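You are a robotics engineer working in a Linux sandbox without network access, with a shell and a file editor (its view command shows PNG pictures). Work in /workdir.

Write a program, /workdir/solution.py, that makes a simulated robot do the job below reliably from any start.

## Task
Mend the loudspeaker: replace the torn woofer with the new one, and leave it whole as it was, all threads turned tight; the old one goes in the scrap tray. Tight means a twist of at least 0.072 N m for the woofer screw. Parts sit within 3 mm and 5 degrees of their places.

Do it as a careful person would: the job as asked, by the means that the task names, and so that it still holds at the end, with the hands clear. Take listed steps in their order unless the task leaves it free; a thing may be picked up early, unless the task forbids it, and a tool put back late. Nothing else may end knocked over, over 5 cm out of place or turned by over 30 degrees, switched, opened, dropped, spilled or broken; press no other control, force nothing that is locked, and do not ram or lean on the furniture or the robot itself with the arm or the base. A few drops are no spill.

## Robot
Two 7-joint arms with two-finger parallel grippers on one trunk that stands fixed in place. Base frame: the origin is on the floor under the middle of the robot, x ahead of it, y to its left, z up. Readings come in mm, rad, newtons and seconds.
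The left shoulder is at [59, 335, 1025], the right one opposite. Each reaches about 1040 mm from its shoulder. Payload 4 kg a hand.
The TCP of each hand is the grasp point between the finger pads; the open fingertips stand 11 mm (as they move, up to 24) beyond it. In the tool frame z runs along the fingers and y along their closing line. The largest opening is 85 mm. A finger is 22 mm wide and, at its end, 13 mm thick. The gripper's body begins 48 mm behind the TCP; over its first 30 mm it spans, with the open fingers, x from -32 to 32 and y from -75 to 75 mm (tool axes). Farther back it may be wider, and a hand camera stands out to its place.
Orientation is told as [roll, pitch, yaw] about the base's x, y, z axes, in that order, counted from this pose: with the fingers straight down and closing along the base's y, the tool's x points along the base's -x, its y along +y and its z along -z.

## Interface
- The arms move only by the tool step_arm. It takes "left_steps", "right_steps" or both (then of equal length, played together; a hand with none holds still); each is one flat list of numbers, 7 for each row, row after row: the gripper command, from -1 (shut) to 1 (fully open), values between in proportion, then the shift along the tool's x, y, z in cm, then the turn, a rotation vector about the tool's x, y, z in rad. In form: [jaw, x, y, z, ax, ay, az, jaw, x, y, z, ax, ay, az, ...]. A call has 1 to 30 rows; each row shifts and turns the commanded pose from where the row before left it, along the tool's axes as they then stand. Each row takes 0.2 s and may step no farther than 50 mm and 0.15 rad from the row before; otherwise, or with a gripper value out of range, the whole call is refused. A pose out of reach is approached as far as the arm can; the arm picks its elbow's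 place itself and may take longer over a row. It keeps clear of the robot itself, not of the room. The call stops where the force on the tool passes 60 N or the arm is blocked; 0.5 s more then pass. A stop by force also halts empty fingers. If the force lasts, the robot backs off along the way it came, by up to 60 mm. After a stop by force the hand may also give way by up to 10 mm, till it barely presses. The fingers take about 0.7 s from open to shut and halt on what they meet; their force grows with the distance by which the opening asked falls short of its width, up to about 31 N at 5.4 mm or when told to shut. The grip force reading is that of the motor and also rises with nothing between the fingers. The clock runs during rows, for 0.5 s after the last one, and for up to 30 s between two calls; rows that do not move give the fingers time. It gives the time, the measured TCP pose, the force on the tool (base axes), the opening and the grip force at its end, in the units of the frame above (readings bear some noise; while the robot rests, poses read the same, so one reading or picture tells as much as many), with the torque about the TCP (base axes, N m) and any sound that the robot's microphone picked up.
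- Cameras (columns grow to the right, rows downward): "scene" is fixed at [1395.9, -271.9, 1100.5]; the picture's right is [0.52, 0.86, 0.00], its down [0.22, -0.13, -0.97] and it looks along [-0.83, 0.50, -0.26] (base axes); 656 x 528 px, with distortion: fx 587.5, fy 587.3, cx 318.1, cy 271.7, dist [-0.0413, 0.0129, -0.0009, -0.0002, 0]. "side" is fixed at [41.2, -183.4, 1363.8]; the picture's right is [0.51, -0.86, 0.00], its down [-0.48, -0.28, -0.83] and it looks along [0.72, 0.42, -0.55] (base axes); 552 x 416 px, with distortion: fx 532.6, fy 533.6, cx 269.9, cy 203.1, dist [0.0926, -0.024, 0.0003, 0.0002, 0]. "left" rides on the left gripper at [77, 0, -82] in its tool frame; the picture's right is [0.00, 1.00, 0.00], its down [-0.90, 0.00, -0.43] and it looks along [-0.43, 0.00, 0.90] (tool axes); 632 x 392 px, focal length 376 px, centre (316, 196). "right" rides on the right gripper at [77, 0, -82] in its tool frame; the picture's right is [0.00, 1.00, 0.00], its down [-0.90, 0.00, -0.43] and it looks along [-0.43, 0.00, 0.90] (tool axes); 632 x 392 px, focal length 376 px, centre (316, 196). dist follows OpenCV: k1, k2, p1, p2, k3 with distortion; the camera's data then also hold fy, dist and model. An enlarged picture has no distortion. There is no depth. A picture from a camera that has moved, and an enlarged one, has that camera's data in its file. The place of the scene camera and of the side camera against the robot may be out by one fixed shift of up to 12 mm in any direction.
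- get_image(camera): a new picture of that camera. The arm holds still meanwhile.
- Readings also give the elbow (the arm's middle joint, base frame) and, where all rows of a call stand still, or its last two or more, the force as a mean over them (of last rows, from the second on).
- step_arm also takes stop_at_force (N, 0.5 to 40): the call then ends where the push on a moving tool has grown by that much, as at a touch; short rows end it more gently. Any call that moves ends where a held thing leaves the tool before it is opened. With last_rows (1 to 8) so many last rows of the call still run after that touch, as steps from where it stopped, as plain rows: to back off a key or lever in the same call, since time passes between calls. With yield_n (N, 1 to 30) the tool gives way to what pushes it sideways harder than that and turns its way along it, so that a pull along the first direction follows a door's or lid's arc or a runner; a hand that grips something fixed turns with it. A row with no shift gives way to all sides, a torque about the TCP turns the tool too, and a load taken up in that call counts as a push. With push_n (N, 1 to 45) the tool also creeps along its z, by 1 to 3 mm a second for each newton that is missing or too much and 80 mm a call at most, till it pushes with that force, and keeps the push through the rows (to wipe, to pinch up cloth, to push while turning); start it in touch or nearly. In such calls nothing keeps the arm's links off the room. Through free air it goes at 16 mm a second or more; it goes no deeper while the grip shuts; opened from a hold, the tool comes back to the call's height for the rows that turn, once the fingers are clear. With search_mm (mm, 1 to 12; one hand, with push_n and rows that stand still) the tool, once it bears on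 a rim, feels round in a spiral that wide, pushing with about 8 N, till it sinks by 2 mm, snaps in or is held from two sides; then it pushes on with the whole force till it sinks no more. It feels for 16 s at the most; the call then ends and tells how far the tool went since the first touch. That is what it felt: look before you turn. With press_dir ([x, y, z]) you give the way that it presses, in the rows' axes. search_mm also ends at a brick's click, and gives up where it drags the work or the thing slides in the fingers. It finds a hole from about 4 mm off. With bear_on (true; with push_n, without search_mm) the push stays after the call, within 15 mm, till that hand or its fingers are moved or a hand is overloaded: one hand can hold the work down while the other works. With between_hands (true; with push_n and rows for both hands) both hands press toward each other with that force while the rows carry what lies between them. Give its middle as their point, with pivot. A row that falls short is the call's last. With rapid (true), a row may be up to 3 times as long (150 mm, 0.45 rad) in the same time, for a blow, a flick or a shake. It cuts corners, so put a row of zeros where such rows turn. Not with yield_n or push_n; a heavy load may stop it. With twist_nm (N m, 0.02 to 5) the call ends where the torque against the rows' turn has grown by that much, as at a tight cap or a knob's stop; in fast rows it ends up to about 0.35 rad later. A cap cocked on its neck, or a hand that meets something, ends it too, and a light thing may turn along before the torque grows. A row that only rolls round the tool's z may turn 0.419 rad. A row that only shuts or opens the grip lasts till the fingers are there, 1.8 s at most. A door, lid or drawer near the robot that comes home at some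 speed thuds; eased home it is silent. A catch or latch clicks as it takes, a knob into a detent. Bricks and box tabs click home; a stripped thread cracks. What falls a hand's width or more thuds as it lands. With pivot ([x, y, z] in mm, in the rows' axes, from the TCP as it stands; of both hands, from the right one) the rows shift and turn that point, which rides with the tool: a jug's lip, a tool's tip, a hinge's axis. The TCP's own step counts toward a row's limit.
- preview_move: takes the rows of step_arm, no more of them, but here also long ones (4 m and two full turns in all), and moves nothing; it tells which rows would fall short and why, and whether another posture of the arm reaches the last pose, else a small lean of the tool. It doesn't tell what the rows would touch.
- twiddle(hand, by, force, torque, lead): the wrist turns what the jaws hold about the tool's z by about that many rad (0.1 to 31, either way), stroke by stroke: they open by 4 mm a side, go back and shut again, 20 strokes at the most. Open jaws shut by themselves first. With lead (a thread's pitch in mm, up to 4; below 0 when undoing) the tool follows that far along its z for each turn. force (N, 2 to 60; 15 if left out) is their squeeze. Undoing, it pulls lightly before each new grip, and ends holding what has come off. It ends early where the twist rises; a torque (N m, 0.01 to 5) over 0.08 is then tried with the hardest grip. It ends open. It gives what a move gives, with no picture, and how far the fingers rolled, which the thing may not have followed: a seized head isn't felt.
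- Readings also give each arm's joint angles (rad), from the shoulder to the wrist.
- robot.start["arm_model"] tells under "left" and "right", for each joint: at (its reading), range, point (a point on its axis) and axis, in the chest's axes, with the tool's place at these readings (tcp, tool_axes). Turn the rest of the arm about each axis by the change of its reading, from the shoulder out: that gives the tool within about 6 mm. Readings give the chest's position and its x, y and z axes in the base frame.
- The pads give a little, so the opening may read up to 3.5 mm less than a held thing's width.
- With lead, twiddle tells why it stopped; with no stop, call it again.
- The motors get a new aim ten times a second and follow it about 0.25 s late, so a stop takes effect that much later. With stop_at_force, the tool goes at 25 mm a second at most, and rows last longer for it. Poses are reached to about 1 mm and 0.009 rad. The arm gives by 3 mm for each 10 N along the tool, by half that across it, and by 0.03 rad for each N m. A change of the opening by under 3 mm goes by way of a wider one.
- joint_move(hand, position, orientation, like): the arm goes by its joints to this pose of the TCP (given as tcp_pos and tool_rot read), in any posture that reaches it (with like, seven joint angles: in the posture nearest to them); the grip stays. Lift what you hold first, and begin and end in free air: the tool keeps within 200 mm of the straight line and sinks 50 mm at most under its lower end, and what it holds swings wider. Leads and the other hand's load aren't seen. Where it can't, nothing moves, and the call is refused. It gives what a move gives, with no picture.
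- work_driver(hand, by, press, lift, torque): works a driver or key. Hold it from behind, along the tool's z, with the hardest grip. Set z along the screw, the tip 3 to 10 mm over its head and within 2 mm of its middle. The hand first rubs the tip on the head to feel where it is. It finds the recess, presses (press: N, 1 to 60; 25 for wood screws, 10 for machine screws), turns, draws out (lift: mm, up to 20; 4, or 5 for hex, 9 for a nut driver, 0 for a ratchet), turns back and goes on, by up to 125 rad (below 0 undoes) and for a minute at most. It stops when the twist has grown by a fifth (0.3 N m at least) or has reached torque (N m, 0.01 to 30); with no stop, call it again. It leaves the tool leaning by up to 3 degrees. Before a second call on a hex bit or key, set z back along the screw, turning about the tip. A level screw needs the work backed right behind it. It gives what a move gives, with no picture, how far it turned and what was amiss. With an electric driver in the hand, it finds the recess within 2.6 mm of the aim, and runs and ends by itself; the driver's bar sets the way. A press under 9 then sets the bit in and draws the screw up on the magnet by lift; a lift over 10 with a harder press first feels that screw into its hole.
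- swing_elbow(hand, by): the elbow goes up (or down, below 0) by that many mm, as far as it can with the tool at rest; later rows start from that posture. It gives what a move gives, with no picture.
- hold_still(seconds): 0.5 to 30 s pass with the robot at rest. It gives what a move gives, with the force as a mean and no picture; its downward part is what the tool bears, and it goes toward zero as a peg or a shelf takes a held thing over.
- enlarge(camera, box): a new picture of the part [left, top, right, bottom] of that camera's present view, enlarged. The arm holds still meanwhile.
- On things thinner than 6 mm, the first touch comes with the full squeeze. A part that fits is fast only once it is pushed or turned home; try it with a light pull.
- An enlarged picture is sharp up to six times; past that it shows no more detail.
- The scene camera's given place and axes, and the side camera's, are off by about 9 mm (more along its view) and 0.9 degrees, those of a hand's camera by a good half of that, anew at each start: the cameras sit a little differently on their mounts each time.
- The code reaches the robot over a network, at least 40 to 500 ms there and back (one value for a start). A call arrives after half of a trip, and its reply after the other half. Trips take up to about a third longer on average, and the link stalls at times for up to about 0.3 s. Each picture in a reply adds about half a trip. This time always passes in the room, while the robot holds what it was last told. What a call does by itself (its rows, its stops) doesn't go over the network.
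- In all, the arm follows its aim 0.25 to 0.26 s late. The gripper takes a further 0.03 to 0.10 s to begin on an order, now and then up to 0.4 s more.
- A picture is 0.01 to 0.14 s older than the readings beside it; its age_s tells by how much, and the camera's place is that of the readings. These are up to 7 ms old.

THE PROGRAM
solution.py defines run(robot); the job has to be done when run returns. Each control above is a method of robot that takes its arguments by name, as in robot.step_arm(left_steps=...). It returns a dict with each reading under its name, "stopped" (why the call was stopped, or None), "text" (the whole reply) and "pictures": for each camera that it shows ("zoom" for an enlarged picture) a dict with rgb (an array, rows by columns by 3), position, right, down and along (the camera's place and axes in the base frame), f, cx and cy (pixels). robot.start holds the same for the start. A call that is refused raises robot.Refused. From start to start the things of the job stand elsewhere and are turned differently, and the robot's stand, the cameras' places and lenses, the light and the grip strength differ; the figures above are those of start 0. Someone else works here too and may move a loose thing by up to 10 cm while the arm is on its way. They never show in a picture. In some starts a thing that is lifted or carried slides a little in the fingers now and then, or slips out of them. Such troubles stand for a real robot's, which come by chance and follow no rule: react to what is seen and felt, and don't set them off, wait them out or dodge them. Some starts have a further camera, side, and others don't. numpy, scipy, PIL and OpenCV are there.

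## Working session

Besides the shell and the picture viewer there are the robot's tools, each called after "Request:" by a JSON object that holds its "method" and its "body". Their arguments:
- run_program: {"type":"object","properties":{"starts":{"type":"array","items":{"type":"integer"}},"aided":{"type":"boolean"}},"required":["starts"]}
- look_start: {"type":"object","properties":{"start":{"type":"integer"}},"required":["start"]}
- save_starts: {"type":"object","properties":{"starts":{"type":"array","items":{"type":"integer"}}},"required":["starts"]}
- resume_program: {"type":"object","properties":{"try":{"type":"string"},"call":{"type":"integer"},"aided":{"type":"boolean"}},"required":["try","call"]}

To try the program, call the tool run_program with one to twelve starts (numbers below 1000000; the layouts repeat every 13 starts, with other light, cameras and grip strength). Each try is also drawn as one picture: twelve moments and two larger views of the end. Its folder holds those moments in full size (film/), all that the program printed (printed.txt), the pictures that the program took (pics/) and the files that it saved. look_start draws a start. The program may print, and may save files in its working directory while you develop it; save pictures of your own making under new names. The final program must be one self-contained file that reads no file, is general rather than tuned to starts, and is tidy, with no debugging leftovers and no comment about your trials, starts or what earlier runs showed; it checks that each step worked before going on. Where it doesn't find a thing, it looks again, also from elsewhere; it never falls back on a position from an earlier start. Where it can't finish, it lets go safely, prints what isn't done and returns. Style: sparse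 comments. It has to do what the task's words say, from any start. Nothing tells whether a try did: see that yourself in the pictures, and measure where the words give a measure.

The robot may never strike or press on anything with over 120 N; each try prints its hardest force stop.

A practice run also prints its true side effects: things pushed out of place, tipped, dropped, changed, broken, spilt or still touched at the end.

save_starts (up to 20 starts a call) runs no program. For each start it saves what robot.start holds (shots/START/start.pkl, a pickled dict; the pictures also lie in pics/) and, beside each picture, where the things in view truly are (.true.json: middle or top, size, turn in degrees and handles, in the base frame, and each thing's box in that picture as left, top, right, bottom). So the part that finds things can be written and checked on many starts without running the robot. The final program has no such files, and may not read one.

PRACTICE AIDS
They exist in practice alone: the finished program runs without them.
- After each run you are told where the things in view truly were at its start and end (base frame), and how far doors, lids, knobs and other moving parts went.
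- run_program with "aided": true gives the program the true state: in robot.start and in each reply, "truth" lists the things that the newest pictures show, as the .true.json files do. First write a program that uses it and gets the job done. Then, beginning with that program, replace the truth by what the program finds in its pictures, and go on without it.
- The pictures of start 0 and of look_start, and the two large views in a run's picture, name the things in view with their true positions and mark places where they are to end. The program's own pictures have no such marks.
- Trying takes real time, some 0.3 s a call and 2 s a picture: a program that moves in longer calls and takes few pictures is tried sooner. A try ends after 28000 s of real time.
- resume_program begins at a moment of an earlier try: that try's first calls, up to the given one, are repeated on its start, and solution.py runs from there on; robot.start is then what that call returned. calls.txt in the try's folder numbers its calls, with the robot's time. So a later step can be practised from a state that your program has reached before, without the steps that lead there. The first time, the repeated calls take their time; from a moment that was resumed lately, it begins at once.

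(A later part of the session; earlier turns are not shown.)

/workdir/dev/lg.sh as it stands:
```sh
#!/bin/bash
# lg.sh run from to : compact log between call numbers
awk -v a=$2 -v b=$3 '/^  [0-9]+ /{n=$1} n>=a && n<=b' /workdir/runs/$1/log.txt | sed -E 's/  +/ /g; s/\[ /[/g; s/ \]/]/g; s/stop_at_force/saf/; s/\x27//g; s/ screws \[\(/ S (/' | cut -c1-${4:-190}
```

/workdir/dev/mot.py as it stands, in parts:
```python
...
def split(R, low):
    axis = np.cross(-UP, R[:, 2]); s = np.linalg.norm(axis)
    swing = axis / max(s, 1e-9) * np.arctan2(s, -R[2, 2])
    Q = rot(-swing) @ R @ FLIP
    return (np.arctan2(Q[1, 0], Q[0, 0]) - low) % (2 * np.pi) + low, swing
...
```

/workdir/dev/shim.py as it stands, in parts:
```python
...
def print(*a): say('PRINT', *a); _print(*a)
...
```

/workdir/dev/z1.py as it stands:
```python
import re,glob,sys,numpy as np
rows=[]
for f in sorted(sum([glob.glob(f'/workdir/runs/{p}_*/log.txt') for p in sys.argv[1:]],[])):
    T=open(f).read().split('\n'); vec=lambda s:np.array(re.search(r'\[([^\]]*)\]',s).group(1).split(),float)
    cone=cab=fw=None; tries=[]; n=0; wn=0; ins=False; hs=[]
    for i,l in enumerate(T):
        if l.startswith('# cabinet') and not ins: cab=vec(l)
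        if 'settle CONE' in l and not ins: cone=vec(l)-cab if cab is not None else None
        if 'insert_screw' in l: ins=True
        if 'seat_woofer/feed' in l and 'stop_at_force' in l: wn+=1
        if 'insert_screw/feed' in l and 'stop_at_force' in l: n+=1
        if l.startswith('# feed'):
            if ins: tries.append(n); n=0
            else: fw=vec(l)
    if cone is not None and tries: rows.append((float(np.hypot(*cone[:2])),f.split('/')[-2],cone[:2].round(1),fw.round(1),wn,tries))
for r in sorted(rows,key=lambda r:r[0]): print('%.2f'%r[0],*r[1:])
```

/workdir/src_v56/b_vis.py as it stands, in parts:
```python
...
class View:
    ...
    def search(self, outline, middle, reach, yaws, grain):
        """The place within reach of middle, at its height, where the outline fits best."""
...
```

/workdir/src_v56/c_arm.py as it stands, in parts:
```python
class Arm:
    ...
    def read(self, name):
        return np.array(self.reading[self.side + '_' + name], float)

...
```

Request:
{"method": "run_program", "body": {"starts": [170,171,172,173,174,175,176,177,178,179,180,181]}}

```text
start 170: the program ran to its end; ended at 677 s after 408 calls; force stops 0; side effects: none; picture: runs/059_start170/film.png
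truly, at the start (base frame, mm): spare loudspeaker middle [634.0, 93.0, 806.0], turned 2.0 degrees; new woofer middle [437.0, -4.0, 773.0], turned 90.0 degrees; woofer screw middle [597.0, 13.0, 867.0], turned 2.0 degrees; woofer screw middle [595.0, 91.0, 867.0], turned 2.0 degrees; woofer screw middle [675.0, 15.0, 867.0], turned 2.0 degrees; woofer screw middle [673.0, 93.0, 867.0], turned 2.0 degrees; torn woofer middle [635.0, 53.0, 853.0], turned 2.0 degrees; scrap tray top [835.0, 25.0, 744.0], turned 0.0 degrees; electric cross screwdriver middle [362.0, 232.0, 899.0], turned 5.0 degrees; cross screwdriver middle [445.0, 238.0, 841.0], turned 5.0 degrees; way bar (green end pushed in: it drives in; red: o middle [361.0, 237.0, 848.0], slid to -5.0 (shut -5.0, open 5.0); electric cross screwdriver shaft middle [362.0, 231.0, 795.0], turned to -0.0 degrees (shut 0.0, open 360.0); tool block middle [404.0, 235.0, 775.0], turned 5.0 degrees; leaflet middle [816.0, 370.0, 873.0], turned -6.0 degrees
truly, at the end (base frame, mm): spare loudspeaker middle [633.0, 92.0, 806.0], turned 1.0 degrees; new woofer middle [634.0, 52.0, 853.0], turned 91.0 degrees; woofer screw middle [596.0, 12.0, 867.0], turned -22.0 degrees; woofer screw middle [594.0, 90.0, 867.0], turned 131.0 degrees; woofer screw middle [674.0, 14.0, 867.0], turned -44.0 degrees; woofer screw middle [672.0, 92.0, 867.0], turned 55.0 degrees; torn woofer middle [818.0, 31.0, 777.0], turned 5.0 degrees; scrap tray top [835.0, 25.0, 744.0], turned 0.0 degrees; electric cross screwdriver middle [364.0, 229.0, 899.0], turned 4.0 degrees; way bar (green end pushed in: it drives in; red: o middle [363.0, 235.0, 849.0], slid to -5.0 (shut -5.0, open 5.0); cross screwdriver middle [445.0, 238.0, 841.0],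 turned 5.0 degrees; electric cross screwdriver shaft middle [362.0, 231.0, 795.0], turned to 7901.3 degrees (shut 0.0, open 360.0); tool block middle [404.0, 235.0, 775.0], turned 5.0 degrees
truly, parts that move: way bar (green end pushed in: it drives in; red: o slides from -5 (shut) to 5 (open) mm: -5 at the start, -5 to 5 on the way, -5 at the end; electric cross screwdriver shaft turns from 0 (shut) to 360 (open) degrees: -0 at the start, -0.7 to 17057.4 on the way, 7901.3 at the end
done: the new woofer is in, its screws are tight and the torn one is in the scrap tray

start 171: the program ran to its end; ended at 704 s after 409 calls; force stops 0; side effects: none; picture: runs/059_start171/film.png
truly, at the start (base frame, mm): spare loudspeaker middle [627.0, 62.0, 806.0], turned 3.0 degrees; new woofer middle [450.0, 13.0, 773.0], turned 150.0 degrees; woofer screw middle [593.0, -19.0, 867.0], turned 3.0 degrees; woofer screw middle [589.0, 59.0, 867.0], turned 3.0 degrees; woofer screw middle [671.0, -15.0, 867.0], turned 3.0 degrees; woofer screw middle [666.0, 63.0, 867.0], turned 3.0 degrees; torn woofer middle [630.0, 22.0, 853.0], turned 3.0 degrees; scrap tray top [835.0, 25.0, 744.0], turned 0.0 degrees; electric cross screwdriver middle [353.0, 166.0, 899.0], turned 34.0 degrees; cross screwdriver middle [423.0, 211.0, 841.0], turned 34.0 degrees; way bar (green end pushed in: it drives in; red: o middle [350.0, 169.0, 848.0], slid to -5.0 (shut -5.0, open 5.0); electric cross screwdriver shaft middle [353.0, 165.0, 795.0], turned to -0.0 degrees (shut 0.0, open 360.0); tool block middle [388.0, 188.0, 775.0], turned 34.0 degrees
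truly, at the end (base frame, mm): spare loudspeaker middle [627.0, 60.0, 806.0], turned 3.0 degrees; new woofer middle [628.0, 20.0, 853.0], turned -177.0 degrees; woofer screw middle [591.0, -20.0, 867.0], turned 30.0 degrees; woofer screw middle [588.0, 58.0, 867.0], turned 93.0 degrees; woofer screw middle [669.0, -17.0, 867.0], turned 34.0 degrees; woofer screw middle [666.0, 61.0, 867.0], turned 123.0 degrees; torn woofer middle [819.0, 32.0, 777.0], turned 10.0 degrees; electric cross screwdriver middle [354.0, 166.0, 899.0], turned 35.0 degrees; way bar (green end pushed in: it drives in; red: o middle [351.0, 170.0, 848.0], slid to -5.0 (shut -5.0, open 5.0); cross screwdriver middle [424.0, 212.0, 841.0], turned 34.0 degrees; electric cross screwdriver shaft middle [353.0, 165.0, 795.0], turned to 6609.5 degrees (shut 0.0, open 360.0); tool block middle [388.0, 189.0, 775.0], turned 34.0 degrees
truly, parts that move: way bar (green end pushed in: it drives in; red: o slides from -5 (shut) to 5 (open) mm: -5 at the start, -5 to 5 on the way, -5 at the end; electric cross screwdriver shaft turns from 0 (shut) to 360 (open) degrees: -0 at the start, -0 to 16545.2 on the way, 6609.5 at the end
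done: the new woofer is in, its screws are tight and the torn one is in the scrap tray

start 172: the program ran to its end; ended at 689 s after 439 calls; force stops 0; side effects: none; picture: runs/059_start172/film.png
truly, at the start (base frame, mm): spare loudspeaker middle [682.0, 142.0, 806.0], turned 0.0 degrees; new woofer middle [503.0, 65.0, 773.0], turned -152.0 degrees; woofer screw middle [643.0, 63.0, 867.0], turned 0.0 degrees; woofer screw middle [643.0, 141.0, 867.0], turned 0.0 degrees; woofer screw middle [721.0, 63.0, 867.0], turned 0.0 degrees; woofer screw middle [721.0, 141.0, 867.0], turned 0.0 degrees; torn woofer middle [682.0, 102.0, 853.0], turned 0.0 degrees; scrap tray top [885.0, 75.0, 744.0], turned 0.0 degrees; electric cross screwdriver middle [439.0, 231.0, 899.0], turned 22.0 degrees; cross screwdriver middle [517.0, 261.0, 841.0], turned 22.0 degrees; way bar (green end pushed in: it drives in; red: o middle [438.0, 236.0, 848.0], slid to -5.0 (shut -5.0, open 5.0); electric cross screwdriver shaft middle [439.0, 231.0, 795.0], turned to -0.0 degrees (shut 0.0, open 360.0); tool block middle [479.0, 246.0, 775.0], turned 22.0 degrees
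truly, at the end (base frame, mm): spare loudspeaker middle [681.0, 143.0, 806.0], turned -1.0 degrees; new woofer middle [680.0, 103.0, 853.0], turned 180.0 degrees; woofer screw middle [641.0, 65.0, 867.0], turned -81.0 degrees; woofer screw middle [642.0, 143.0, 867.0], turned -49.0 degrees; woofer screw middle [719.0, 64.0, 867.0], turned -150.0 degrees; woofer screw middle [720.0, 142.0, 867.0], turned 115.0 degrees; torn woofer middle [869.0, 79.0, 777.0], turned 2.0 degrees; scrap tray top [885.0, 75.0, 744.0], turned 0.0 degrees; electric cross screwdriver middle [440.0, 234.0, 899.0], turned 22.0 degrees; way bar (green end pushed in: it drives in; red: o middle [438.0, 238.0, 848.0], slid to -5.0 (shut -5.0, open 5.0); cross screwdriver middle [518.0, 262.0, 841.0], turned 21.0 degrees; electric cross screwdriver shaft middle [439.0, 232.0, 795.0], turned to 6305.6 degrees (shut 0.0, open 360.0); tool block middle [479.0, 247.0, 775.0], turned 21.0 degrees
truly, parts that move: way bar (green end pushed in: it drives in; red: o slides from -5 (shut) to 5 (open) mm: -5 at the start, -5 to 5 on the way, -5 at the end; electric cross screwdriver shaft turns from 0 (shut) to 360 (open) degrees: -0 at the start, -0.1 to 15400.3 on the way, 6305.6 at the end
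done: the new woofer is in, its screws are tight and the torn one is in the scrap tray

start 173: the program ran to its end; ended at 703 s after 402 calls; force stops 0; side effects: woofer torn was dropped, not set down; picture: runs/059_start173/film.png
truly, at the start (base frame, mm): spare loudspeaker middle [633.0, 41.0, 806.0], turned -10.0 degrees; new woofer middle [409.0, -37.0, 773.0], turned -136.0 degrees; woofer screw middle [581.0, -30.0, 867.0], turned -10.0 degrees; woofer screw middle [594.0, 47.0, 867.0], turned -10.0 degrees; woofer screw middle [658.0, -43.0, 867.0], turned -10.0 degrees; woofer screw middle [671.0, 34.0, 867.0], turned -10.0 degrees; torn woofer middle [626.0, 2.0, 853.0], turned -10.0 degrees; scrap tray top [835.0, -25.0, 744.0], turned 0.0 degrees; electric cross screwdriver middle [380.0, 166.0, 899.0], turned -2.0 degrees; cross screwdriver middle [463.0, 161.0, 841.0], turned -2.0 degrees; way bar (green end pushed in: it drives in; red: o middle [380.0, 170.0, 848.0], slid to -5.0 (shut -5.0, open 5.0); electric cross screwdriver shaft middle [380.0, 165.0, 795.0], turned to -0.0 degrees (shut 0.0, open 360.0); tool block middle [422.0, 163.0, 775.0], turned -2.0 degrees
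truly, at the end (base frame, mm): spare loudspeaker middle [632.0, 41.0, 806.0], turned -10.0 degrees; new woofer middle [626.0, 2.0, 853.0], turned 170.0 degrees; woofer screw middle [580.0, -30.0, 867.0], turned -28.0 degrees; woofer screw middle [594.0, 47.0, 867.0], turned -143.0 degrees; woofer screw middle [657.0, -43.0, 867.0], turned -14.0 degrees; woofer screw middle [670.0, 34.0, 867.0], turned -165.0 degrees; torn woofer middle [779.0, 10.0, 777.0], turned -32.0 degrees; scrap tray top [811.0, -22.0, 744.0], turned -5.0 degrees; electric cross screwdriver middle [382.0, 163.0, 899.0], turned -3.0 degrees; way bar (green end pushed in: it drives in; red: o middle [381.0, 168.0, 848.0], slid to -5.0 (shut -5.0, open 5.0); cross screwdriver middle [464.0, 161.0, 841.0], turned -2.0 degrees; electric cross screwdriver shaft middle [381.0, 163.0, 795.0], turned to 6728.2 degrees (shut 0.0, open 360.0); tool block middle [423.0, 162.0, 775.0], turned -2.0 degrees
truly, parts that move: way bar (green end pushed in: it drives in; red: o slides from -5 (shut) to 5 (open) mm: -5 at the start, -5 to 5 on the way, -5 at the end; electric cross screwdriver shaft turns from 0 (shut) to 360 (open) degrees: -0 at the start, -0 to 16153.9 on the way, 6728.2 at the end
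done: the new woofer is in, its screws are tight and the torn one is in the scrap tray

start 174: the program ran to its end; ended at 688 s after 400 calls; force stops 0; side effects: none; picture: runs/059_start174/film.png
truly, at the start (base frame, mm): spare loudspeaker middle [567.0, -24.0, 806.0], turned -2.0 degrees; new woofer middle [325.0, -67.0, 773.0], turned -56.0 degrees; woofer screw middle [526.0, -102.0, 867.0], turned -2.0 degrees; woofer screw middle [528.0, -24.0, 867.0], turned -2.0 degrees; woofer screw middle [604.0, -105.0, 867.0], turned -2.0 degrees; woofer screw middle [606.0, -27.0, 867.0], turned -2.0 degrees; torn woofer middle [566.0, -64.0, 853.0], turned -2.0 degrees; scrap tray top [785.0, -75.0, 744.0], turned 0.0 degrees; cross screwdriver middle [379.0, 96.0, 841.0], turned -22.0 degrees; electric cross screwdriver middle [302.0, 128.0, 899.0], turned -22.0 degrees; leaflet middle [692.0, 236.0, 873.0], turned -7.0 degrees; way bar (green end pushed in: it drives in; red: o middle [304.0, 133.0, 848.0], slid to -5.0 (shut -5.0, open 5.0); tool block middle [341.0, 112.0, 775.0], turned -22.0 degrees; electric cross screwdriver shaft middle [302.0, 128.0, 795.0], turned to -0.0 degrees (shut 0.0, open 360.0); screw stand middle [776.0, 64.0, 746.0], turned 0.0 degrees; scrap tray middle [785.0, -75.0, 755.0], turned 0.0 degrees
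truly, at the end (base frame, mm): spare loudspeaker middle [566.0, -25.0, 806.0], turned -2.0 degrees; new woofer middle [565.0, -65.0, 853.0], turned -92.0 degrees; woofer screw middle [524.0, -102.0, 867.0], turned -32.0 degrees; woofer screw middle [527.0, -24.0, 867.0], turned 50.0 degrees; woofer screw middle [602.0, -105.0, 867.0], turned 58.0 degrees; woofer screw middle [605.0, -27.0, 867.0], turned 37.0 degrees; torn woofer middle [769.0, -68.0, 777.0], turned 8.0 degrees; scrap tray top [785.0, -75.0, 744.0], turned 0.0 degrees; electric cross screwdriver middle [304.0, 129.0, 899.0], turned -22.0 degrees; way bar (green end pushed in: it drives in; red: o middle [305.0, 133.0, 848.0], slid to -5.0 (shut -5.0, open 5.0); cross screwdriver middle [379.0, 96.0, 841.0], turned -22.0 degrees; electric cross screwdriver shaft middle [302.0, 128.0, 795.0], turned to 7273.8 degrees (shut 0.0, open 360.0); tool block middle [341.0, 112.0, 775.0], turned -22.0 degrees
truly, parts that move: way bar (green end pushed in: it drives in; red: o slides from -5 (shut) to 5 (open) mm: -5 at the start, -5 to 5 on the way, -5 at the end; electric cross screwdriver shaft turns from 0 (shut) to 360 (open) degrees: -0 at the start, -0 to 16358.9 on the way, 7273.8 at the end
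done: the new woofer is in, its screws are tight and the torn one is in the scrap tray

start 175: the program ran to its end; ended at 659 s after 381 calls; force stops 0; side effects: none; picture: runs/059_start175/film.png
truly, at the start (base frame, mm): spare loudspeaker middle [639.0, 80.0, 806.0], turned 0.0 degrees; new woofer middle [441.0, 21.0, 773.0], turned -177.0 degrees; woofer screw middle [600.0, 1.0, 867.0], turned 0.0 degrees; woofer screw middle [600.0, 79.0, 867.0], turned 0.0 degrees; woofer screw middle [678.0, 1.0, 867.0], turned 0.0 degrees; woofer screw middle [678.0, 79.0, 867.0], turned 0.0 degrees; torn woofer middle [639.0, 40.0, 853.0], turned 0.0 degrees; scrap tray top [835.0, 25.0, 744.0], turned 0.0 degrees; electric cross screwdriver middle [379.0, 214.0, 899.0], turned -16.0 degrees; cross screwdriver middle [459.0, 191.0, 841.0], turned -16.0 degrees; way bar (green end pushed in: it drives in; red: o middle [380.0, 219.0, 848.0], slid to -5.0 (shut -5.0, open 5.0); electric cross screwdriver shaft middle [378.0, 214.0, 795.0], turned to -0.0 degrees (shut 0.0, open 360.0); tool block middle [419.0, 202.0, 775.0], turned -16.0 degrees
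truly, at the end (base frame, mm): spare loudspeaker middle [638.0, 80.0, 806.0], turned 0.0 degrees; new woofer middle [639.0, 39.0, 853.0], turned 180.0 degrees; woofer screw middle [599.0, 1.0, 867.0], turned -132.0 degrees; woofer screw middle [599.0, 79.0, 867.0], turned 81.0 degrees; woofer screw middle [677.0, 1.0, 867.0], turned -18.0 degrees; woofer screw middle [677.0, 79.0, 867.0], turned -176.0 degrees; torn woofer middle [819.0, 30.0, 777.0], turned 5.0 degrees; scrap tray top [835.0, 25.0, 744.0], turned 0.0 degrees; electric cross screwdriver middle [381.0, 214.0, 899.0], turned -15.0 degrees; way bar (green end pushed in: it drives in; red: o middle [381.0, 219.0, 848.0], slid to -5.0 (shut -5.0, open 5.0); cross screwdriver middle [459.0, 191.0, 841.0], turned -16.0 degrees; electric cross screwdriver shaft middle [378.0, 214.0, 795.0], turned to 6902.0 degrees (shut 0.0, open 360.0); tool block middle [419.0, 202.0, 775.0], turned -16.0 degrees
truly, parts that move: way bar (green end pushed in: it drives in; red: o slides from -5 (shut) to 5 (open) mm: -5 at the start, -5 to 5 on the way, -5 at the end; electric cross screwdriver shaft turns from 0 (shut) to 360 (open) degrees: -0 at the start, -0.2 to 16424.7 on the way, 6902 at the end
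done: the new woofer is in, its screws are tight and the torn one is in the scrap tray

start 176: the program ran to its end; ended at 759 s after 406 calls; force stops 0; side effects: none; picture: runs/059_start176/film.png
truly, at the start (base frame, mm): spare loudspeaker middle [628.0, 111.0, 806.0], turned -5.0 degrees; new woofer middle [397.0, 51.0, 773.0], turned -85.0 degrees; woofer screw middle [583.0, 35.0, 867.0], turned -5.0 degrees; woofer screw middle [589.0, 113.0, 867.0], turned -5.0 degrees; woofer screw middle [660.0, 29.0, 867.0], turned -5.0 degrees; woofer screw middle [667.0, 107.0, 867.0], turned -5.0 degrees; torn woofer middle [625.0, 71.0, 853.0], turned -5.0 degrees; scrap tray top [835.0, 75.0, 744.0], turned 0.0 degrees; electric cross screwdriver middle [362.0, 248.0, 899.0], turned -14.0 degrees; cross screwdriver middle [443.0, 227.0, 841.0], turned -14.0 degrees; way bar (green end pushed in: it drives in; red: o middle [363.0, 252.0, 848.0], slid to -5.0 (shut -5.0, open 5.0); electric cross screwdriver shaft middle [362.0, 247.0, 795.0], turned to -0.0 degrees (shut 0.0, open 360.0); tool block middle [403.0, 237.0, 775.0], turned -14.0 degrees
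truly, at the end (base frame, mm): spare loudspeaker middle [628.0, 111.0, 806.0], turned -5.0 degrees; new woofer middle [625.0, 70.0, 853.0], turned -95.0 degrees; woofer screw middle [582.0, 35.0, 867.0], turned -107.0 degrees; woofer screw middle [589.0, 113.0, 867.0], turned -163.0 degrees; woofer screw middle [660.0, 29.0, 867.0], turned 136.0 degrees; woofer screw middle [667.0, 106.0, 867.0], turned 12.0 degrees; torn woofer middle [819.0, 80.0, 777.0], turned 0.0 degrees; scrap tray top [835.0, 75.0, 744.0], turned 0.0 degrees; electric cross screwdriver middle [363.0, 245.0, 899.0], turned -14.0 degrees; way bar (green end pushed in: it drives in; red: o middle [364.0, 251.0, 849.0], slid to -5.0 (shut -5.0, open 5.0); cross screwdriver middle [443.0, 227.0, 841.0], turned -14.0 degrees; electric cross screwdriver shaft middle [362.0, 247.0, 795.0], turned to 8539.7 degrees (shut 0.0, open 360.0); tool block middle [403.0, 237.0, 775.0], turned -14.0 degrees
truly, parts that move: way bar (green end pushed in: it drives in; red: o slides from -5 (shut) to 5 (open) mm: -5 at the start, -5 to 5 on the way, -5 at the end; electric cross screwdriver shaft turns from 0 (shut) to 360 (open) degrees: -0 at the start, -0 to 17670.8 on the way, 8539.7 at the end
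done: the new woofer is in, its screws are tight and the torn one is in the scrap tray

start 177: the program ran to its end; ended at 678 s after 403 calls; force stops 0; side effects: none; picture: runs/059_start177/film.png
truly, at the start (base frame, mm): spare loudspeaker middle [634.0, 77.0, 806.0], turned -10.0 degrees; new woofer middle [408.0, 4.0, 773.0], turned 174.0 degrees; woofer screw middle [583.0, 6.0, 867.0], turned -10.0 degrees; woofer screw middle [596.0, 82.0, 867.0], turned -10.0 degrees; woofer screw middle [660.0, -8.0, 867.0], turned -10.0 degrees; woofer screw middle [673.0, 69.0, 867.0], turned -10.0 degrees; torn woofer middle [628.0, 37.0, 853.0], turned -10.0 degrees; scrap tray top [835.0, 25.0, 744.0], turned 0.0 degrees; electric cross screwdriver middle [376.0, 206.0, 899.0], turned 26.0 degrees; cross screwdriver middle [451.0, 242.0, 841.0], turned 26.0 degrees; way bar (green end pushed in: it drives in; red: o middle [374.0, 210.0, 848.0], slid to -5.0 (shut -5.0, open 5.0); electric cross screwdriver shaft middle [376.0, 205.0, 795.0], turned to -0.0 degrees (shut 0.0, open 360.0); tool block middle [414.0, 224.0, 775.0], turned 26.0 degrees
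truly, at the end (base frame, mm): spare loudspeaker middle [634.0, 77.0, 806.0], turned -10.0 degrees; new woofer middle [626.0, 38.0, 853.0], turned 170.0 degrees; woofer screw middle [581.0, 6.0, 867.0], turned -104.0 degrees; woofer screw middle [595.0, 83.0, 867.0], turned 166.0 degrees; woofer screw middle [658.0, -8.0, 867.0], turned 76.0 degrees; woofer screw middle [672.0, 69.0, 867.0], turned -31.0 degrees; torn woofer middle [818.0, 32.0, 777.0], turned -6.0 degrees; scrap tray top [835.0, 25.0, 744.0], turned 0.0 degrees; electric cross screwdriver middle [377.0, 206.0, 899.0], turned 27.0 degrees; way bar (green end pushed in: it drives in; red: o middle [375.0, 210.0, 848.0], slid to -5.0 (shut -5.0, open 5.0); cross screwdriver middle [451.0, 242.0, 841.0], turned 26.0 degrees; electric cross screwdriver shaft middle [376.0, 205.0, 795.0], turned to 7369.8 degrees (shut 0.0, open 360.0); tool block middle [414.0, 224.0, 775.0], turned 26.0 degrees
truly, parts that move: way bar (green end pushed in: it drives in; red: o slides from -5 (shut) to 5 (open) mm: -5 at the start, -5 to 5 on the way, -5 at the end; electric cross screwdriver shaft turns from 0 (shut) to 360 (open) degrees: -0 at the start, -0.2 to 16791.9 on the way, 7369.8 at the end
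done: the new woofer is in, its screws are tight and the torn one is in the scrap tray

start 178: the program ran to its end; ended at 703 s after 415 calls; force stops 0; side effects: none; picture: runs/059_start178/film.png
truly, at the start (base frame, mm): spare loudspeaker middle [640.0, 227.0, 806.0], turned -5.0 degrees; new woofer middle [401.0, 87.0, 773.0], turned 69.0 degrees; woofer screw middle [594.0, 151.0, 867.0], turned -5.0 degrees; woofer screw middle [601.0, 229.0, 867.0], turned -5.0 degrees; woofer screw middle [672.0, 144.0, 867.0], turned -5.0 degrees; woofer screw middle [679.0, 222.0, 867.0], turned -5.0 degrees; torn woofer middle [637.0, 187.0, 853.0], turned -5.0 degrees; scrap tray top [835.0, 125.0, 744.0], turned 0.0 degrees; electric cross screwdriver middle [346.0, 206.0, 899.0], turned -1.0 degrees; cross screwdriver middle [429.0, 204.0, 841.0], turned -1.0 degrees; way bar (green end pushed in: it drives in; red: o middle [345.0, 211.0, 848.0], slid to -5.0 (shut -5.0, open 5.0); tool block middle [388.0, 204.0, 775.0], turned -1.0 degrees; leaflet middle [672.0, 508.0, 873.0], turned 11.0 degrees
truly, at the end (base frame, mm): spare loudspeaker middle [639.0, 226.0, 806.0], turned -5.0 degrees; new woofer middle [636.0, 186.0, 853.0], turned 84.0 degrees; woofer screw middle [593.0, 151.0, 867.0], turned 97.0 degrees; woofer screw middle [600.0, 229.0, 867.0], turned 70.0 degrees; woofer screw middle [671.0, 144.0, 867.0], turned -155.0 degrees; woofer screw middle [678.0, 221.0, 867.0], turned 63.0 degrees; torn woofer middle [817.0, 129.0, 777.0], turned -2.0 degrees; scrap tray top [835.0, 125.0, 744.0], turned 0.0 degrees; electric cross screwdriver middle [346.0, 206.0, 899.0], turned 0.0 degrees; way bar (green end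 pushed in: it drives in; red: o middle [345.0, 211.0, 848.0], slid to -5.0 (shut -5.0, open 5.0); cross screwdriver middle [430.0, 204.0, 841.0], turned -1.0 degrees; electric cross screwdriver shaft middle [345.0, 206.0, 795.0], turned to 7017.4 degrees (shut 0.0, open 360.0); tool block middle [387.0, 205.0, 775.0], turned -1.0 degrees
truly, parts that move: way bar (green end pushed in: it drives in; red: o slides from -5 (shut) to 5 (open) mm: -5 at the start, -5 to 5 on the way, -5 at the end; electric cross screwdriver shaft turns from 0 (shut) to 360 (open) degrees: -0 at the start, -0.3 to 16356.7 on the way, 7017.4 at the end
done: the new woofer is in, its screws are tight and the torn one is in the scrap tray

start 179: the program ran to its end; ended at 680 s after 408 calls; force stops 0; side effects: none; picture: runs/059_start179/film.png
truly, at the start (base frame, mm): spare loudspeaker middle [634.0, 25.0, 806.0], turned 10.0 degrees; new woofer middle [376.0, -28.0, 773.0], turned -70.0 degrees; woofer screw middle [610.0, -60.0, 867.0], turned 10.0 degrees; woofer screw middle [596.0, 17.0, 867.0], turned 10.0 degrees; woofer screw middle [687.0, -46.0, 867.0], turned 10.0 degrees; woofer screw middle [673.0, 31.0, 867.0], turned 10.0 degrees; torn woofer middle [641.0, -15.0, 853.0], turned 10.0 degrees; scrap tray top [835.0, -25.0, 744.0], turned 0.0 degrees; electric cross screwdriver middle [379.0, 178.0, 899.0], turned -16.0 degrees; cross screwdriver middle [459.0, 154.0, 841.0], turned -16.0 degrees; way bar (green end pushed in: it drives in; red: o middle [380.0, 183.0, 848.0], slid to -5.0 (shut -5.0, open 5.0); electric cross screwdriver shaft middle [379.0, 178.0, 795.0], turned to -0.0 degrees (shut 0.0, open 360.0); tool block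 middle [419.0, 166.0, 775.0], turned -16.0 degrees; leaflet middle [760.0, 357.0, 873.0], turned -4.0 degrees
truly, at the end (base frame, mm): spare loudspeaker middle [633.0, 24.0, 806.0], turned 10.0 degrees; new woofer middle [640.0, -16.0, 853.0], turned -80.0 degrees; woofer screw middle [608.0, -61.0, 867.0], turned -130.0 degrees; woofer screw middle [595.0, 16.0, 867.0], turned 114.0 degrees; woofer screw middle [685.0, -47.0, 867.0], turned -90.0 degrees; woofer screw middle [672.0, 30.0, 867.0], turned 73.0 degrees; torn woofer middle [818.0, -21.0, 777.0], turned 17.0 degrees; scrap tray top [835.0, -25.0, 744.0], turned 0.0 degrees; electric cross screwdriver middle [382.0, 176.0, 899.0], turned -15.0 degrees; way bar (green end pushed in: it drives in; red: o middle [382.0, 182.0, 848.0], slid to -5.0 (shut -5.0, open 5.0); cross screwdriver middle [461.0, 154.0, 841.0], turned -16.0 degrees; electric cross screwdriver shaft middle [379.0, 178.0, 795.0], turned to 6897.6 degrees (shut 0.0, open 360.0); tool block middle [420.0, 166.0, 775.0], turned -16.0 degrees
truly, parts that move: way bar (green end pushed in: it drives in; red: o slides from -5 (shut) to 5 (open) mm: -5 at the start, -5 to 5 on the way, -5 at the end; electric cross screwdriver shaft turns from 0 (shut) to 360 (open) degrees: -0 at the start, -0 to 16344.2 on the way, 6897.6 at the end
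done: the new woofer is in, its screws are tight and the torn one is in the scrap tray

start 180: the program ran to its end; ended at 650 s after 408 calls; force stops 0; side effects: none; picture: runs/059_start180/film.png
truly, at the start (base frame, mm): spare loudspeaker middle [646.0, 46.0, 806.0], turned 6.0 degrees; new woofer middle [379.0, -31.0, 773.0], turned 40.0 degrees; woofer screw middle [615.0, -37.0, 867.0], turned 6.0 degrees; woofer screw middle [607.0, 41.0, 867.0], turned 6.0 degrees; woofer screw middle [693.0, -28.0, 867.0], turned 6.0 degrees; woofer screw middle [685.0, 49.0, 867.0], turned 6.0 degrees; torn woofer middle [650.0, 6.0, 853.0], turned 6.0 degrees; scrap tray top [835.0, 25.0, 744.0], turned 0.0 degrees; cross screwdriver middle [426.0, 144.0, 841.0], turned 25.0 degrees; electric cross screwdriver middle [350.0, 110.0, 899.0], turned 25.0 degrees; way bar (green end pushed in: it drives in; red: o middle [348.0, 114.0, 848.0], slid to -5.0 (shut -5.0, open 5.0); tool block middle [389.0, 127.0, 775.0], turned 25.0 degrees; electric cross screwdriver shaft middle [351.0, 109.0, 795.0], turned to -0.0 degrees (shut 0.0, open 360.0); leaflet middle [728.0, 390.0, 873.0], turned -18.0 degrees
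truly, at the end (base frame, mm): spare loudspeaker middle [645.0, 45.0, 806.0], turned 5.0 degrees; new woofer middle [648.0, 5.0, 853.0], turned 5.0 degrees; woofer screw middle [614.0, -37.0, 867.0], turned -77.0 degrees; woofer screw middle [606.0, 41.0, 867.0], turned 13.0 degrees; woofer screw middle [691.0, -30.0, 867.0], turned -89.0 degrees; woofer screw middle [684.0, 48.0, 867.0], turned 46.0 degrees; torn woofer middle [818.0, 31.0, 777.0], turned 14.0 degrees; scrap tray top [835.0, 25.0, 744.0], turned 0.0 degrees; electric cross screwdriver middle [353.0, 108.0, 899.0], turned 25.0 degrees; way bar (green end pushed in: it drives in; red: o middle [350.0, 113.0, 849.0], slid to -5.0 (shut -5.0, open 5.0); cross screwdriver middle [426.0, 145.0, 841.0], turned 25.0 degrees; electric cross screwdriver shaft middle [351.0, 108.0, 795.0], turned to 6859.0 degrees (shut 0.0, open 360.0); tool block middle [389.0, 127.0, 775.0], turned 25.0 degrees
truly, parts that move: way bar (green end pushed in: it drives in; red: o slides from -5 (shut) to 5 (open) mm: -5 at the start, -5 to 5 on the way, -5 at the end; electric cross screwdriver shaft turns from 0 (shut) to 360 (open) degrees: -0 at the start, -0.1 to 16103.5 on the way, 6859 at the end
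done: the new woofer is in, its screws are tight and the torn one is in the scrap tray

start 181: the program ran to its end; ended at 751 s after 371 calls; force stops 0; side effects: none; picture: runs/059_start181/film.png
truly, at the start (base frame, mm): spare loudspeaker middle [646.0, 226.0, 806.0], turned -5.0 degrees; new woofer middle [409.0, 104.0, 773.0], turned -173.0 degrees; woofer screw middle [600.0, 151.0, 867.0], turned -5.0 degrees; woofer screw middle [607.0, 228.0, 867.0], turned -5.0 degrees; woofer screw middle [677.0, 144.0, 867.0], turned -5.0 degrees; woofer screw middle [684.0, 221.0, 867.0], turned -5.0 degrees; torn woofer middle [642.0, 186.0, 853.0], turned -5.0 degrees; scrap tray top [835.0, 125.0, 744.0], turned 0.0 degrees; cross screwdriver middle [434.0, 284.0, 841.0], turned 15.0 degrees; electric cross screwdriver middle [353.0, 263.0, 899.0], turned 15.0 degrees; way bar (green end pushed in: it drives in; red: o middle [352.0, 268.0, 848.0], slid to -5.0 (shut -5.0, open 5.0); tool block middle [394.0, 273.0, 775.0], turned 15.0 degrees; leaflet middle [770.0, 473.0, 873.0], turned -3.0 degrees
truly, at the end (base frame, mm): spare loudspeaker middle [645.0, 226.0, 806.0], turned -5.0 degrees; new woofer middle [642.0, 186.0, 853.0], turned 175.0 degrees; woofer screw middle [599.0, 151.0, 867.0], turned -62.0 degrees; woofer screw middle [606.0, 228.0, 867.0], turned 3.0 degrees; woofer screw middle [676.0, 143.0, 867.0], turned -23.0 degrees; woofer screw middle [684.0, 221.0, 867.0], turned -34.0 degrees; torn woofer middle [818.0, 128.0, 777.0], turned -5.0 degrees; scrap tray top [835.0, 125.0, 744.0], turned 0.0 degrees; electric cross screwdriver middle [352.0, 261.0, 899.0], turned 15.0 degrees; way bar (green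 end pushed in: it drives in; red: o middle [351.0, 266.0, 848.0], slid to -5.0 (shut -5.0, open 5.0); cross screwdriver middle [436.0, 286.0, 841.0], turned 15.0 degrees; electric cross screwdriver shaft middle [353.0, 262.0, 795.0], turned to 8476.0 degrees (shut 0.0, open 360.0); tool block middle [394.0, 273.0, 775.0], turned 15.0 degrees
truly, parts that move: way bar (green end pushed in: it drives in; red: o slides from -5 (shut) to 5 (open) mm: -5 at the start, -5 to 5 on the way, -5 at the end; electric cross screwdriver shaft turns from 0 (shut) to 360 (open) degrees: -0 at the start, -0 to 17605.4 on the way, 8476 at the end
done: the new woofer is in, its screws are tight and the torn one is in the scrap tray
```

```bash
cd /workdir; python dev/z1.py 059 | cut -c1-110; grep -n "scrap_old_woofer" runs/059_start173/log.txt | head -1; a=$(grep "scrap_old_woofer" runs/059_start173/log.txt | head -1 | awk '{print $1}'); b=$(grep "scrap_old_woofer" runs/059_start173/log.txt | tail -1 | awk '{print $1}'); dev/lg.sh 059_start173 $a $((b+1)) 230
```

```text
0.18 059_start171 [-0.1 -0.1] [-0.2  1.   0.1] 1 [3, 3, 1, 1]
0.25 059_start178 [ 0.1 -0.2] [-0.8 -0.1 -0.6] 1 [1, 2, 1, 1]
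0.32 059_start181 [0.2 0.3] [ 0.   0.2 -0.4] 1 [1, 1, 1, 1]
0.36 059_start176 [-0.1 -0.4] [ 0.3  0.2 -0.4] 1 [2, 1, 2, 1]
0.39 059_start179 [0.4 0. ] [ 0.3  0.4 -0.4] 1 [1, 1, 1, 3]
0.42 059_start172 [0.4 0.1] [ 0.4  0.  -0.2] 1 [1, 2, 4, 2]
0.53 059_start175 [ 0.5 -0.1] [ 0.2 -0.1 -0.2] 1 [1, 1, 1, 1]
0.54 059_start174 [-0.5 -0.2] [ 0.2 -0.   0.2] 1 [1, 4, 1, 2]
0.55 059_start180 [-0.3 -0.5] [-0.1  0.4 -0.3] 7 [1, 1, 1, 1]
0.68 059_start177 [-0.2  0.6] [ 0.3  0.6 -0.2] 1 [1, 1, 1, 1]
0.68 059_start173 [ 0.7 -0. ] [-0.5  0.2 -0.3] 1 [1, 1, 1, 1]
0.69 059_start170 [-0.7  0.1] [ 0.4 -0.1 -0.9] 1 [4, 1, 2, 1]
271:  167 287 scrap_old_woofer/scan_for/scan l 23  [ 714.2   30.7 1001.4] F [-0.5  0.8 -0.4] Tz -0.02 w 23.8 j 1.11 0.04 
 167 287 scrap_old_woofer/scan_for/scan l 23 [714.2 30.7 1001.4] F [-0.5 0.8 -0.4] Tz -0.02 w 23.8 j 1.11 0.04 
 168 get_image scrap_old_woofer/scan_for/scan
# search TRAY [834.94 -25.48 770.05] -0.1 sup 0.91
 169 290 scrap_old_woofer/find_cabinet l 7 [581.6 68.5 1019.9] F [-0.2 -0.7 0.6] Tz 0.01 w 23.8 j 1.33 0.03 
 170 get_image scrap_old_woofer/find_cabinet
# settle CABINET [626.72 1.53 870.05] 350.5 sup 0.76
# cabinet [626.72 1.53 870.05] 350.50 sup 0.76
 171 293 scrap_old_woofer/lift_woofer l 8 [616.6 8. 926.5] F [0.3 -0.4 0.5] Tz -0.01 w 33.7 j 1.56 0.03 
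 172 get_image scrap_old_woofer/lift_woofer
# settle CONE [626.83 1.52 871.05] 350.5 sup 0.71
# settle CONE [626.56 1.72 874.55] 350.5 sup 0.46
 173 294 scrap_old_woofer/lift_woofer l 2 [617.4 7.3 915.4] F [0.4 0.2 -0.3] Tz -0.01 w 33.7 j 1.57 0.03 
 174 296 scrap_old_woofer/lift_woofer l 6 {saf: 4} [618. 5.4 894.7] F [0. 0.1 -0.3] Tz -0.03 w 33.7 j 1.59 0.02 
 175 297 scrap_old_woofer/lift_woofer l 2 [618.9 5.9 892.7] F [0. 0.3 -0.1] Tz -0.01 w 33.7 j 1.59 0.03 
 176 298 scrap_old_woofer/lift_woofer l 2 [618.8 5.9 892.7] F [0.4 -1.1 0.4] Tz 0.02 w 33.7 j 1.59 0.02 
 177 299 scrap_old_woofer/lift_woofer l 2 [617.7 6.4 892.6] F [-0.1 -0.4 0.4] Tz 0.01 w 33.7 j 1.59 0.02 
# put miss [-0.25 -0.33 0.11]
 178 301 scrap_old_woofer/lift_woofer l 4 [617.6 6.5 892.6] F [-2.6 -0.2 1.7] Tz 0.09 w 19.4 j 1.59 0.02 
 179 303 scrap_old_woofer/lift_woofer l 5 {saf: 14} [618. 6.6 904.9] F [0.2 -0.3 -5.] Tz 0.01 w 19.4 j 1.58 0.02 
 180 305 scrap_old_woofer/lift_woofer l 6 [618.4 8. 954.4] F [0.5 -0.1 -4.2] Tz 0.01 w 19.1 j 1.51 0.02 
 181 308 scrap_old_woofer/lay_in_tray/carry l 10 [809.2 -13.2 983.8] F [-0.2 0.9 -0.8] Tz 0.02 w 0.2 j 0.51 0.02 !! [heard: thud, stopped in row 10 (left hand): the held thing left the tool; the commanded pose is now the measured 
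 182 310 scrap_old_woofer l 6 [730.2 22.3 1000.9] F [-0.4 0.3 0.1] Tz 0.0 w 85.0 j 1.02 0.04 
 183 get_image scrap_old_woofer
# settle TRAY [834.58 -24.31 770.05] -4.9 sup 0.40
 184 312 fit_new_woofer/find_cabinet l 7 [583.3 66.9 1021.3] F [0. 0.1 0.1] Tz 0.0 w 85.0 j 1.31 0.03 
```

View /workdir/runs/059_start173/film.png

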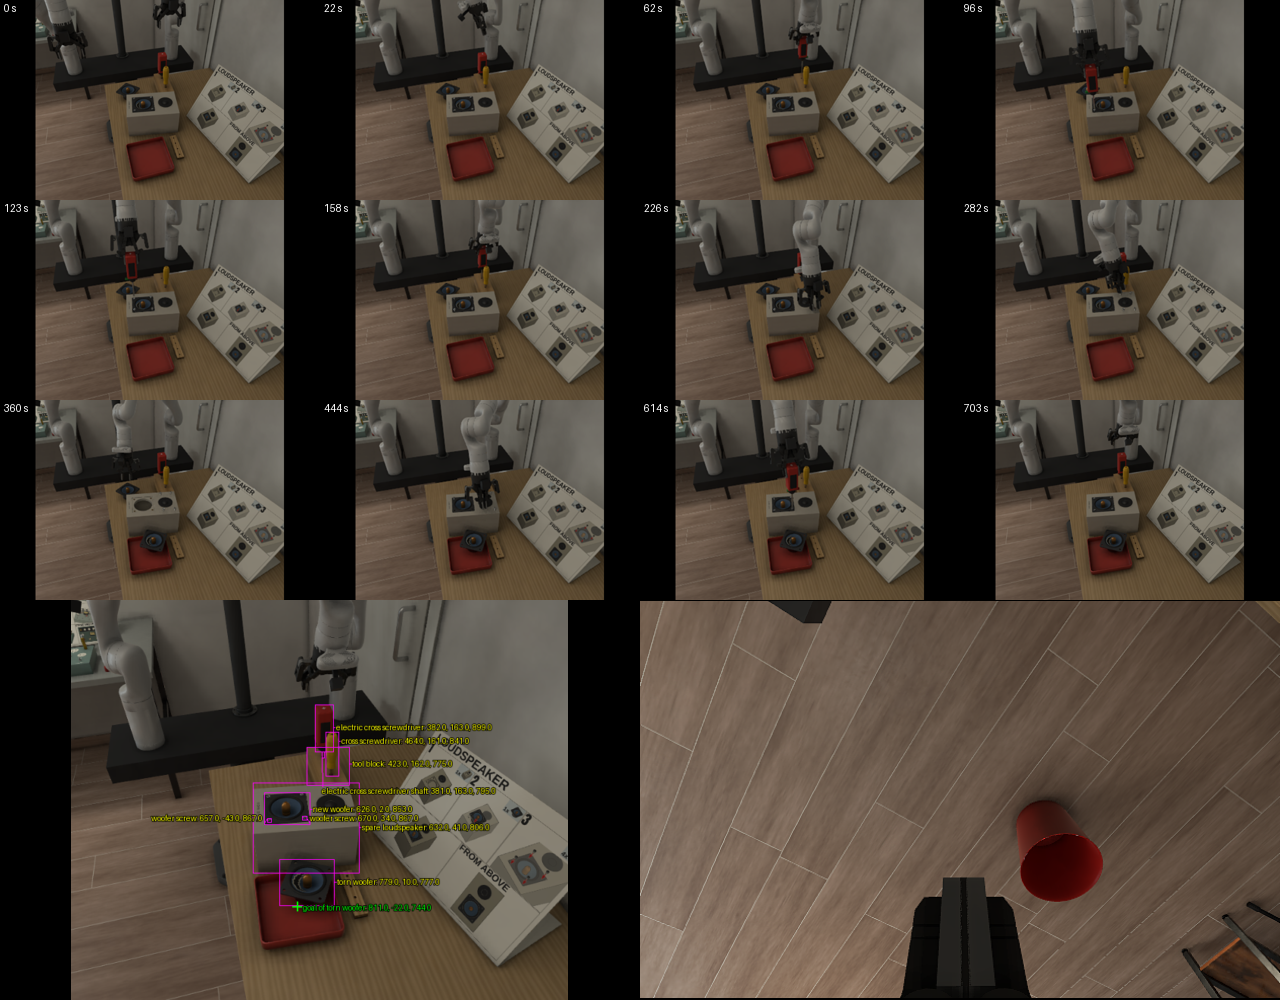

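```bash
cd /workdir; cat > dev/z2.py <<'E'
import re,glob,sys
for f in sorted(sum([glob.glob(f'/workdir/runs/{p}_*/log.txt') for p in sys.argv[1:]],[])):
    T=open(f).read().split('\n'); out=[]
    for tag in ('scrap_old_woofer','fit_new_woofer'):
        ws=[float(re.search(r' w (\S+)',l)[1]) for l in T if re.match(r'  \d+ \d+ '+tag,l) and ('lift_woofer' in l or 'lay_in' in l or 'seat_woofer' in l)]
        ws=[w for w in ws if w<24]; u=[w for i,w in enumerate(ws) if i==0 or w!=ws[i-1]]
        out.append(' '.join(map(str,u)))
    sw=[float(re.search(r' w (\S+)',l)[1]) for l in T if re.match(r'  \d+ \d+ .*take_driver',l)]
    print(f.split('/')[-2][4:], min(sw) if sw else None,'|',' | '.join(out))
E
python dev/z2.py 045 049 052 057 059 | cut -c1-130
```

```text
start125 41.8 | 19.8 0.0 19.7 19.0 | 19.5
start126 42.1 | 19.3 | 19.6
start127 41.9 | 19.7 | 19.6
start128 41.8 | 20.1 | 19.9
start129 41.8 | 19.5 | 19.3
start130 42.3 | 19.5 | 19.5
start131 42.2 | 20.0 | 20.0
start132 42.0 | 19.9 | 20.2
start133 41.9 | 19.8 | 19.4
start134 41.9 | 19.5 | 19.5
start135 41.7 | 20.1 19.4 | 19.6 19.9
start136 42.0 | 20.1 | 20.0
start137 42.0 | 19.7 | 19.4
start138 41.8 | 19.6 | 19.6
start139 41.9 | 19.7 | 19.5
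start140 42.0 | 19.6 | 19.4 0.1 20.1
start141 41.8 | 20.1 | 20.2
start142 41.9 | 19.7 | 19.7
start143 41.8 | 19.6 | 19.8 0.0 19.7
start144 42.0 | 20.0 | 20.0
start145 41.9 | 19.9 | 19.9 19.5
start231052 41.9 | 19.7 | 19.4
start5033 41.8 | 20.2 | 20.0
start9 41.9 | 19.5 | 19.6
start146 42.0 | 19.8 | 19.5
start147 42.0 | 19.5 | 19.4
start148 41.8 | 19.4 | 19.5
start149 41.8 | 20.1 | 20.0
start150 41.9 | 19.6 | 19.6 19.1
start151 42.0 | 19.6 18.8 | 19.8 19.3
start152 41.9 | 19.6 | 19.3
start153 42.0 | 19.7 | 19.7
start154 42.0 | 19.9 | 19.9 19.4 19.3
start155 42.2 | 19.6 | 19.7
start156 41.8 | 19.5 | 19.3 19.4
start157 42.3 | 20.1 | 19.9
start158 41.9 | 20.2 | 19.9
start159 42.0 | 19.6 | 19.6
start160 42.1 | 19.5 | 19.7 0.0 19.5
start161 41.9 | 19.6 | 19.4
start162 42.0 | 20.1 | 20.2 10.5 0.1 19.9
start163 42.1 | 19.6 | 19.6
start164 42.1 | 19.7 | 19.6
start165 42.0 | 19.5 | 19.3
start166 41.7 | 19.4 | 19.6
start167 42.0 | 19.6 | 19.8
start168 41.9 | 19.6 | 19.4
start169 42.0 | 19.4 | 19.6
start170 42.0 | 19.9 | 19.9
start171 41.9 | 19.9 | 20.0
start172 42.1 | 19.5 8.9 0.2 19.6 | 19.6
start173 41.8 | 19.4 19.1 0.2 | 19.8 0.0 19.8
start174 42.3 | 20.1 19.4 | 19.9
start175 41.9 | 19.8 | 20.1
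start176 42.0 | 19.7 | 19.5
start177 42.2 | 19.7 0.0 19.1 | 19.5 18.8
start178 42.0 | 19.6 | 19.8 0.1 20.0
start179 41.7 | 19.8 | 19.6
start180 41.9 | 20.0 | 20.1
start181 41.9 | 19.4 | 19.6
```

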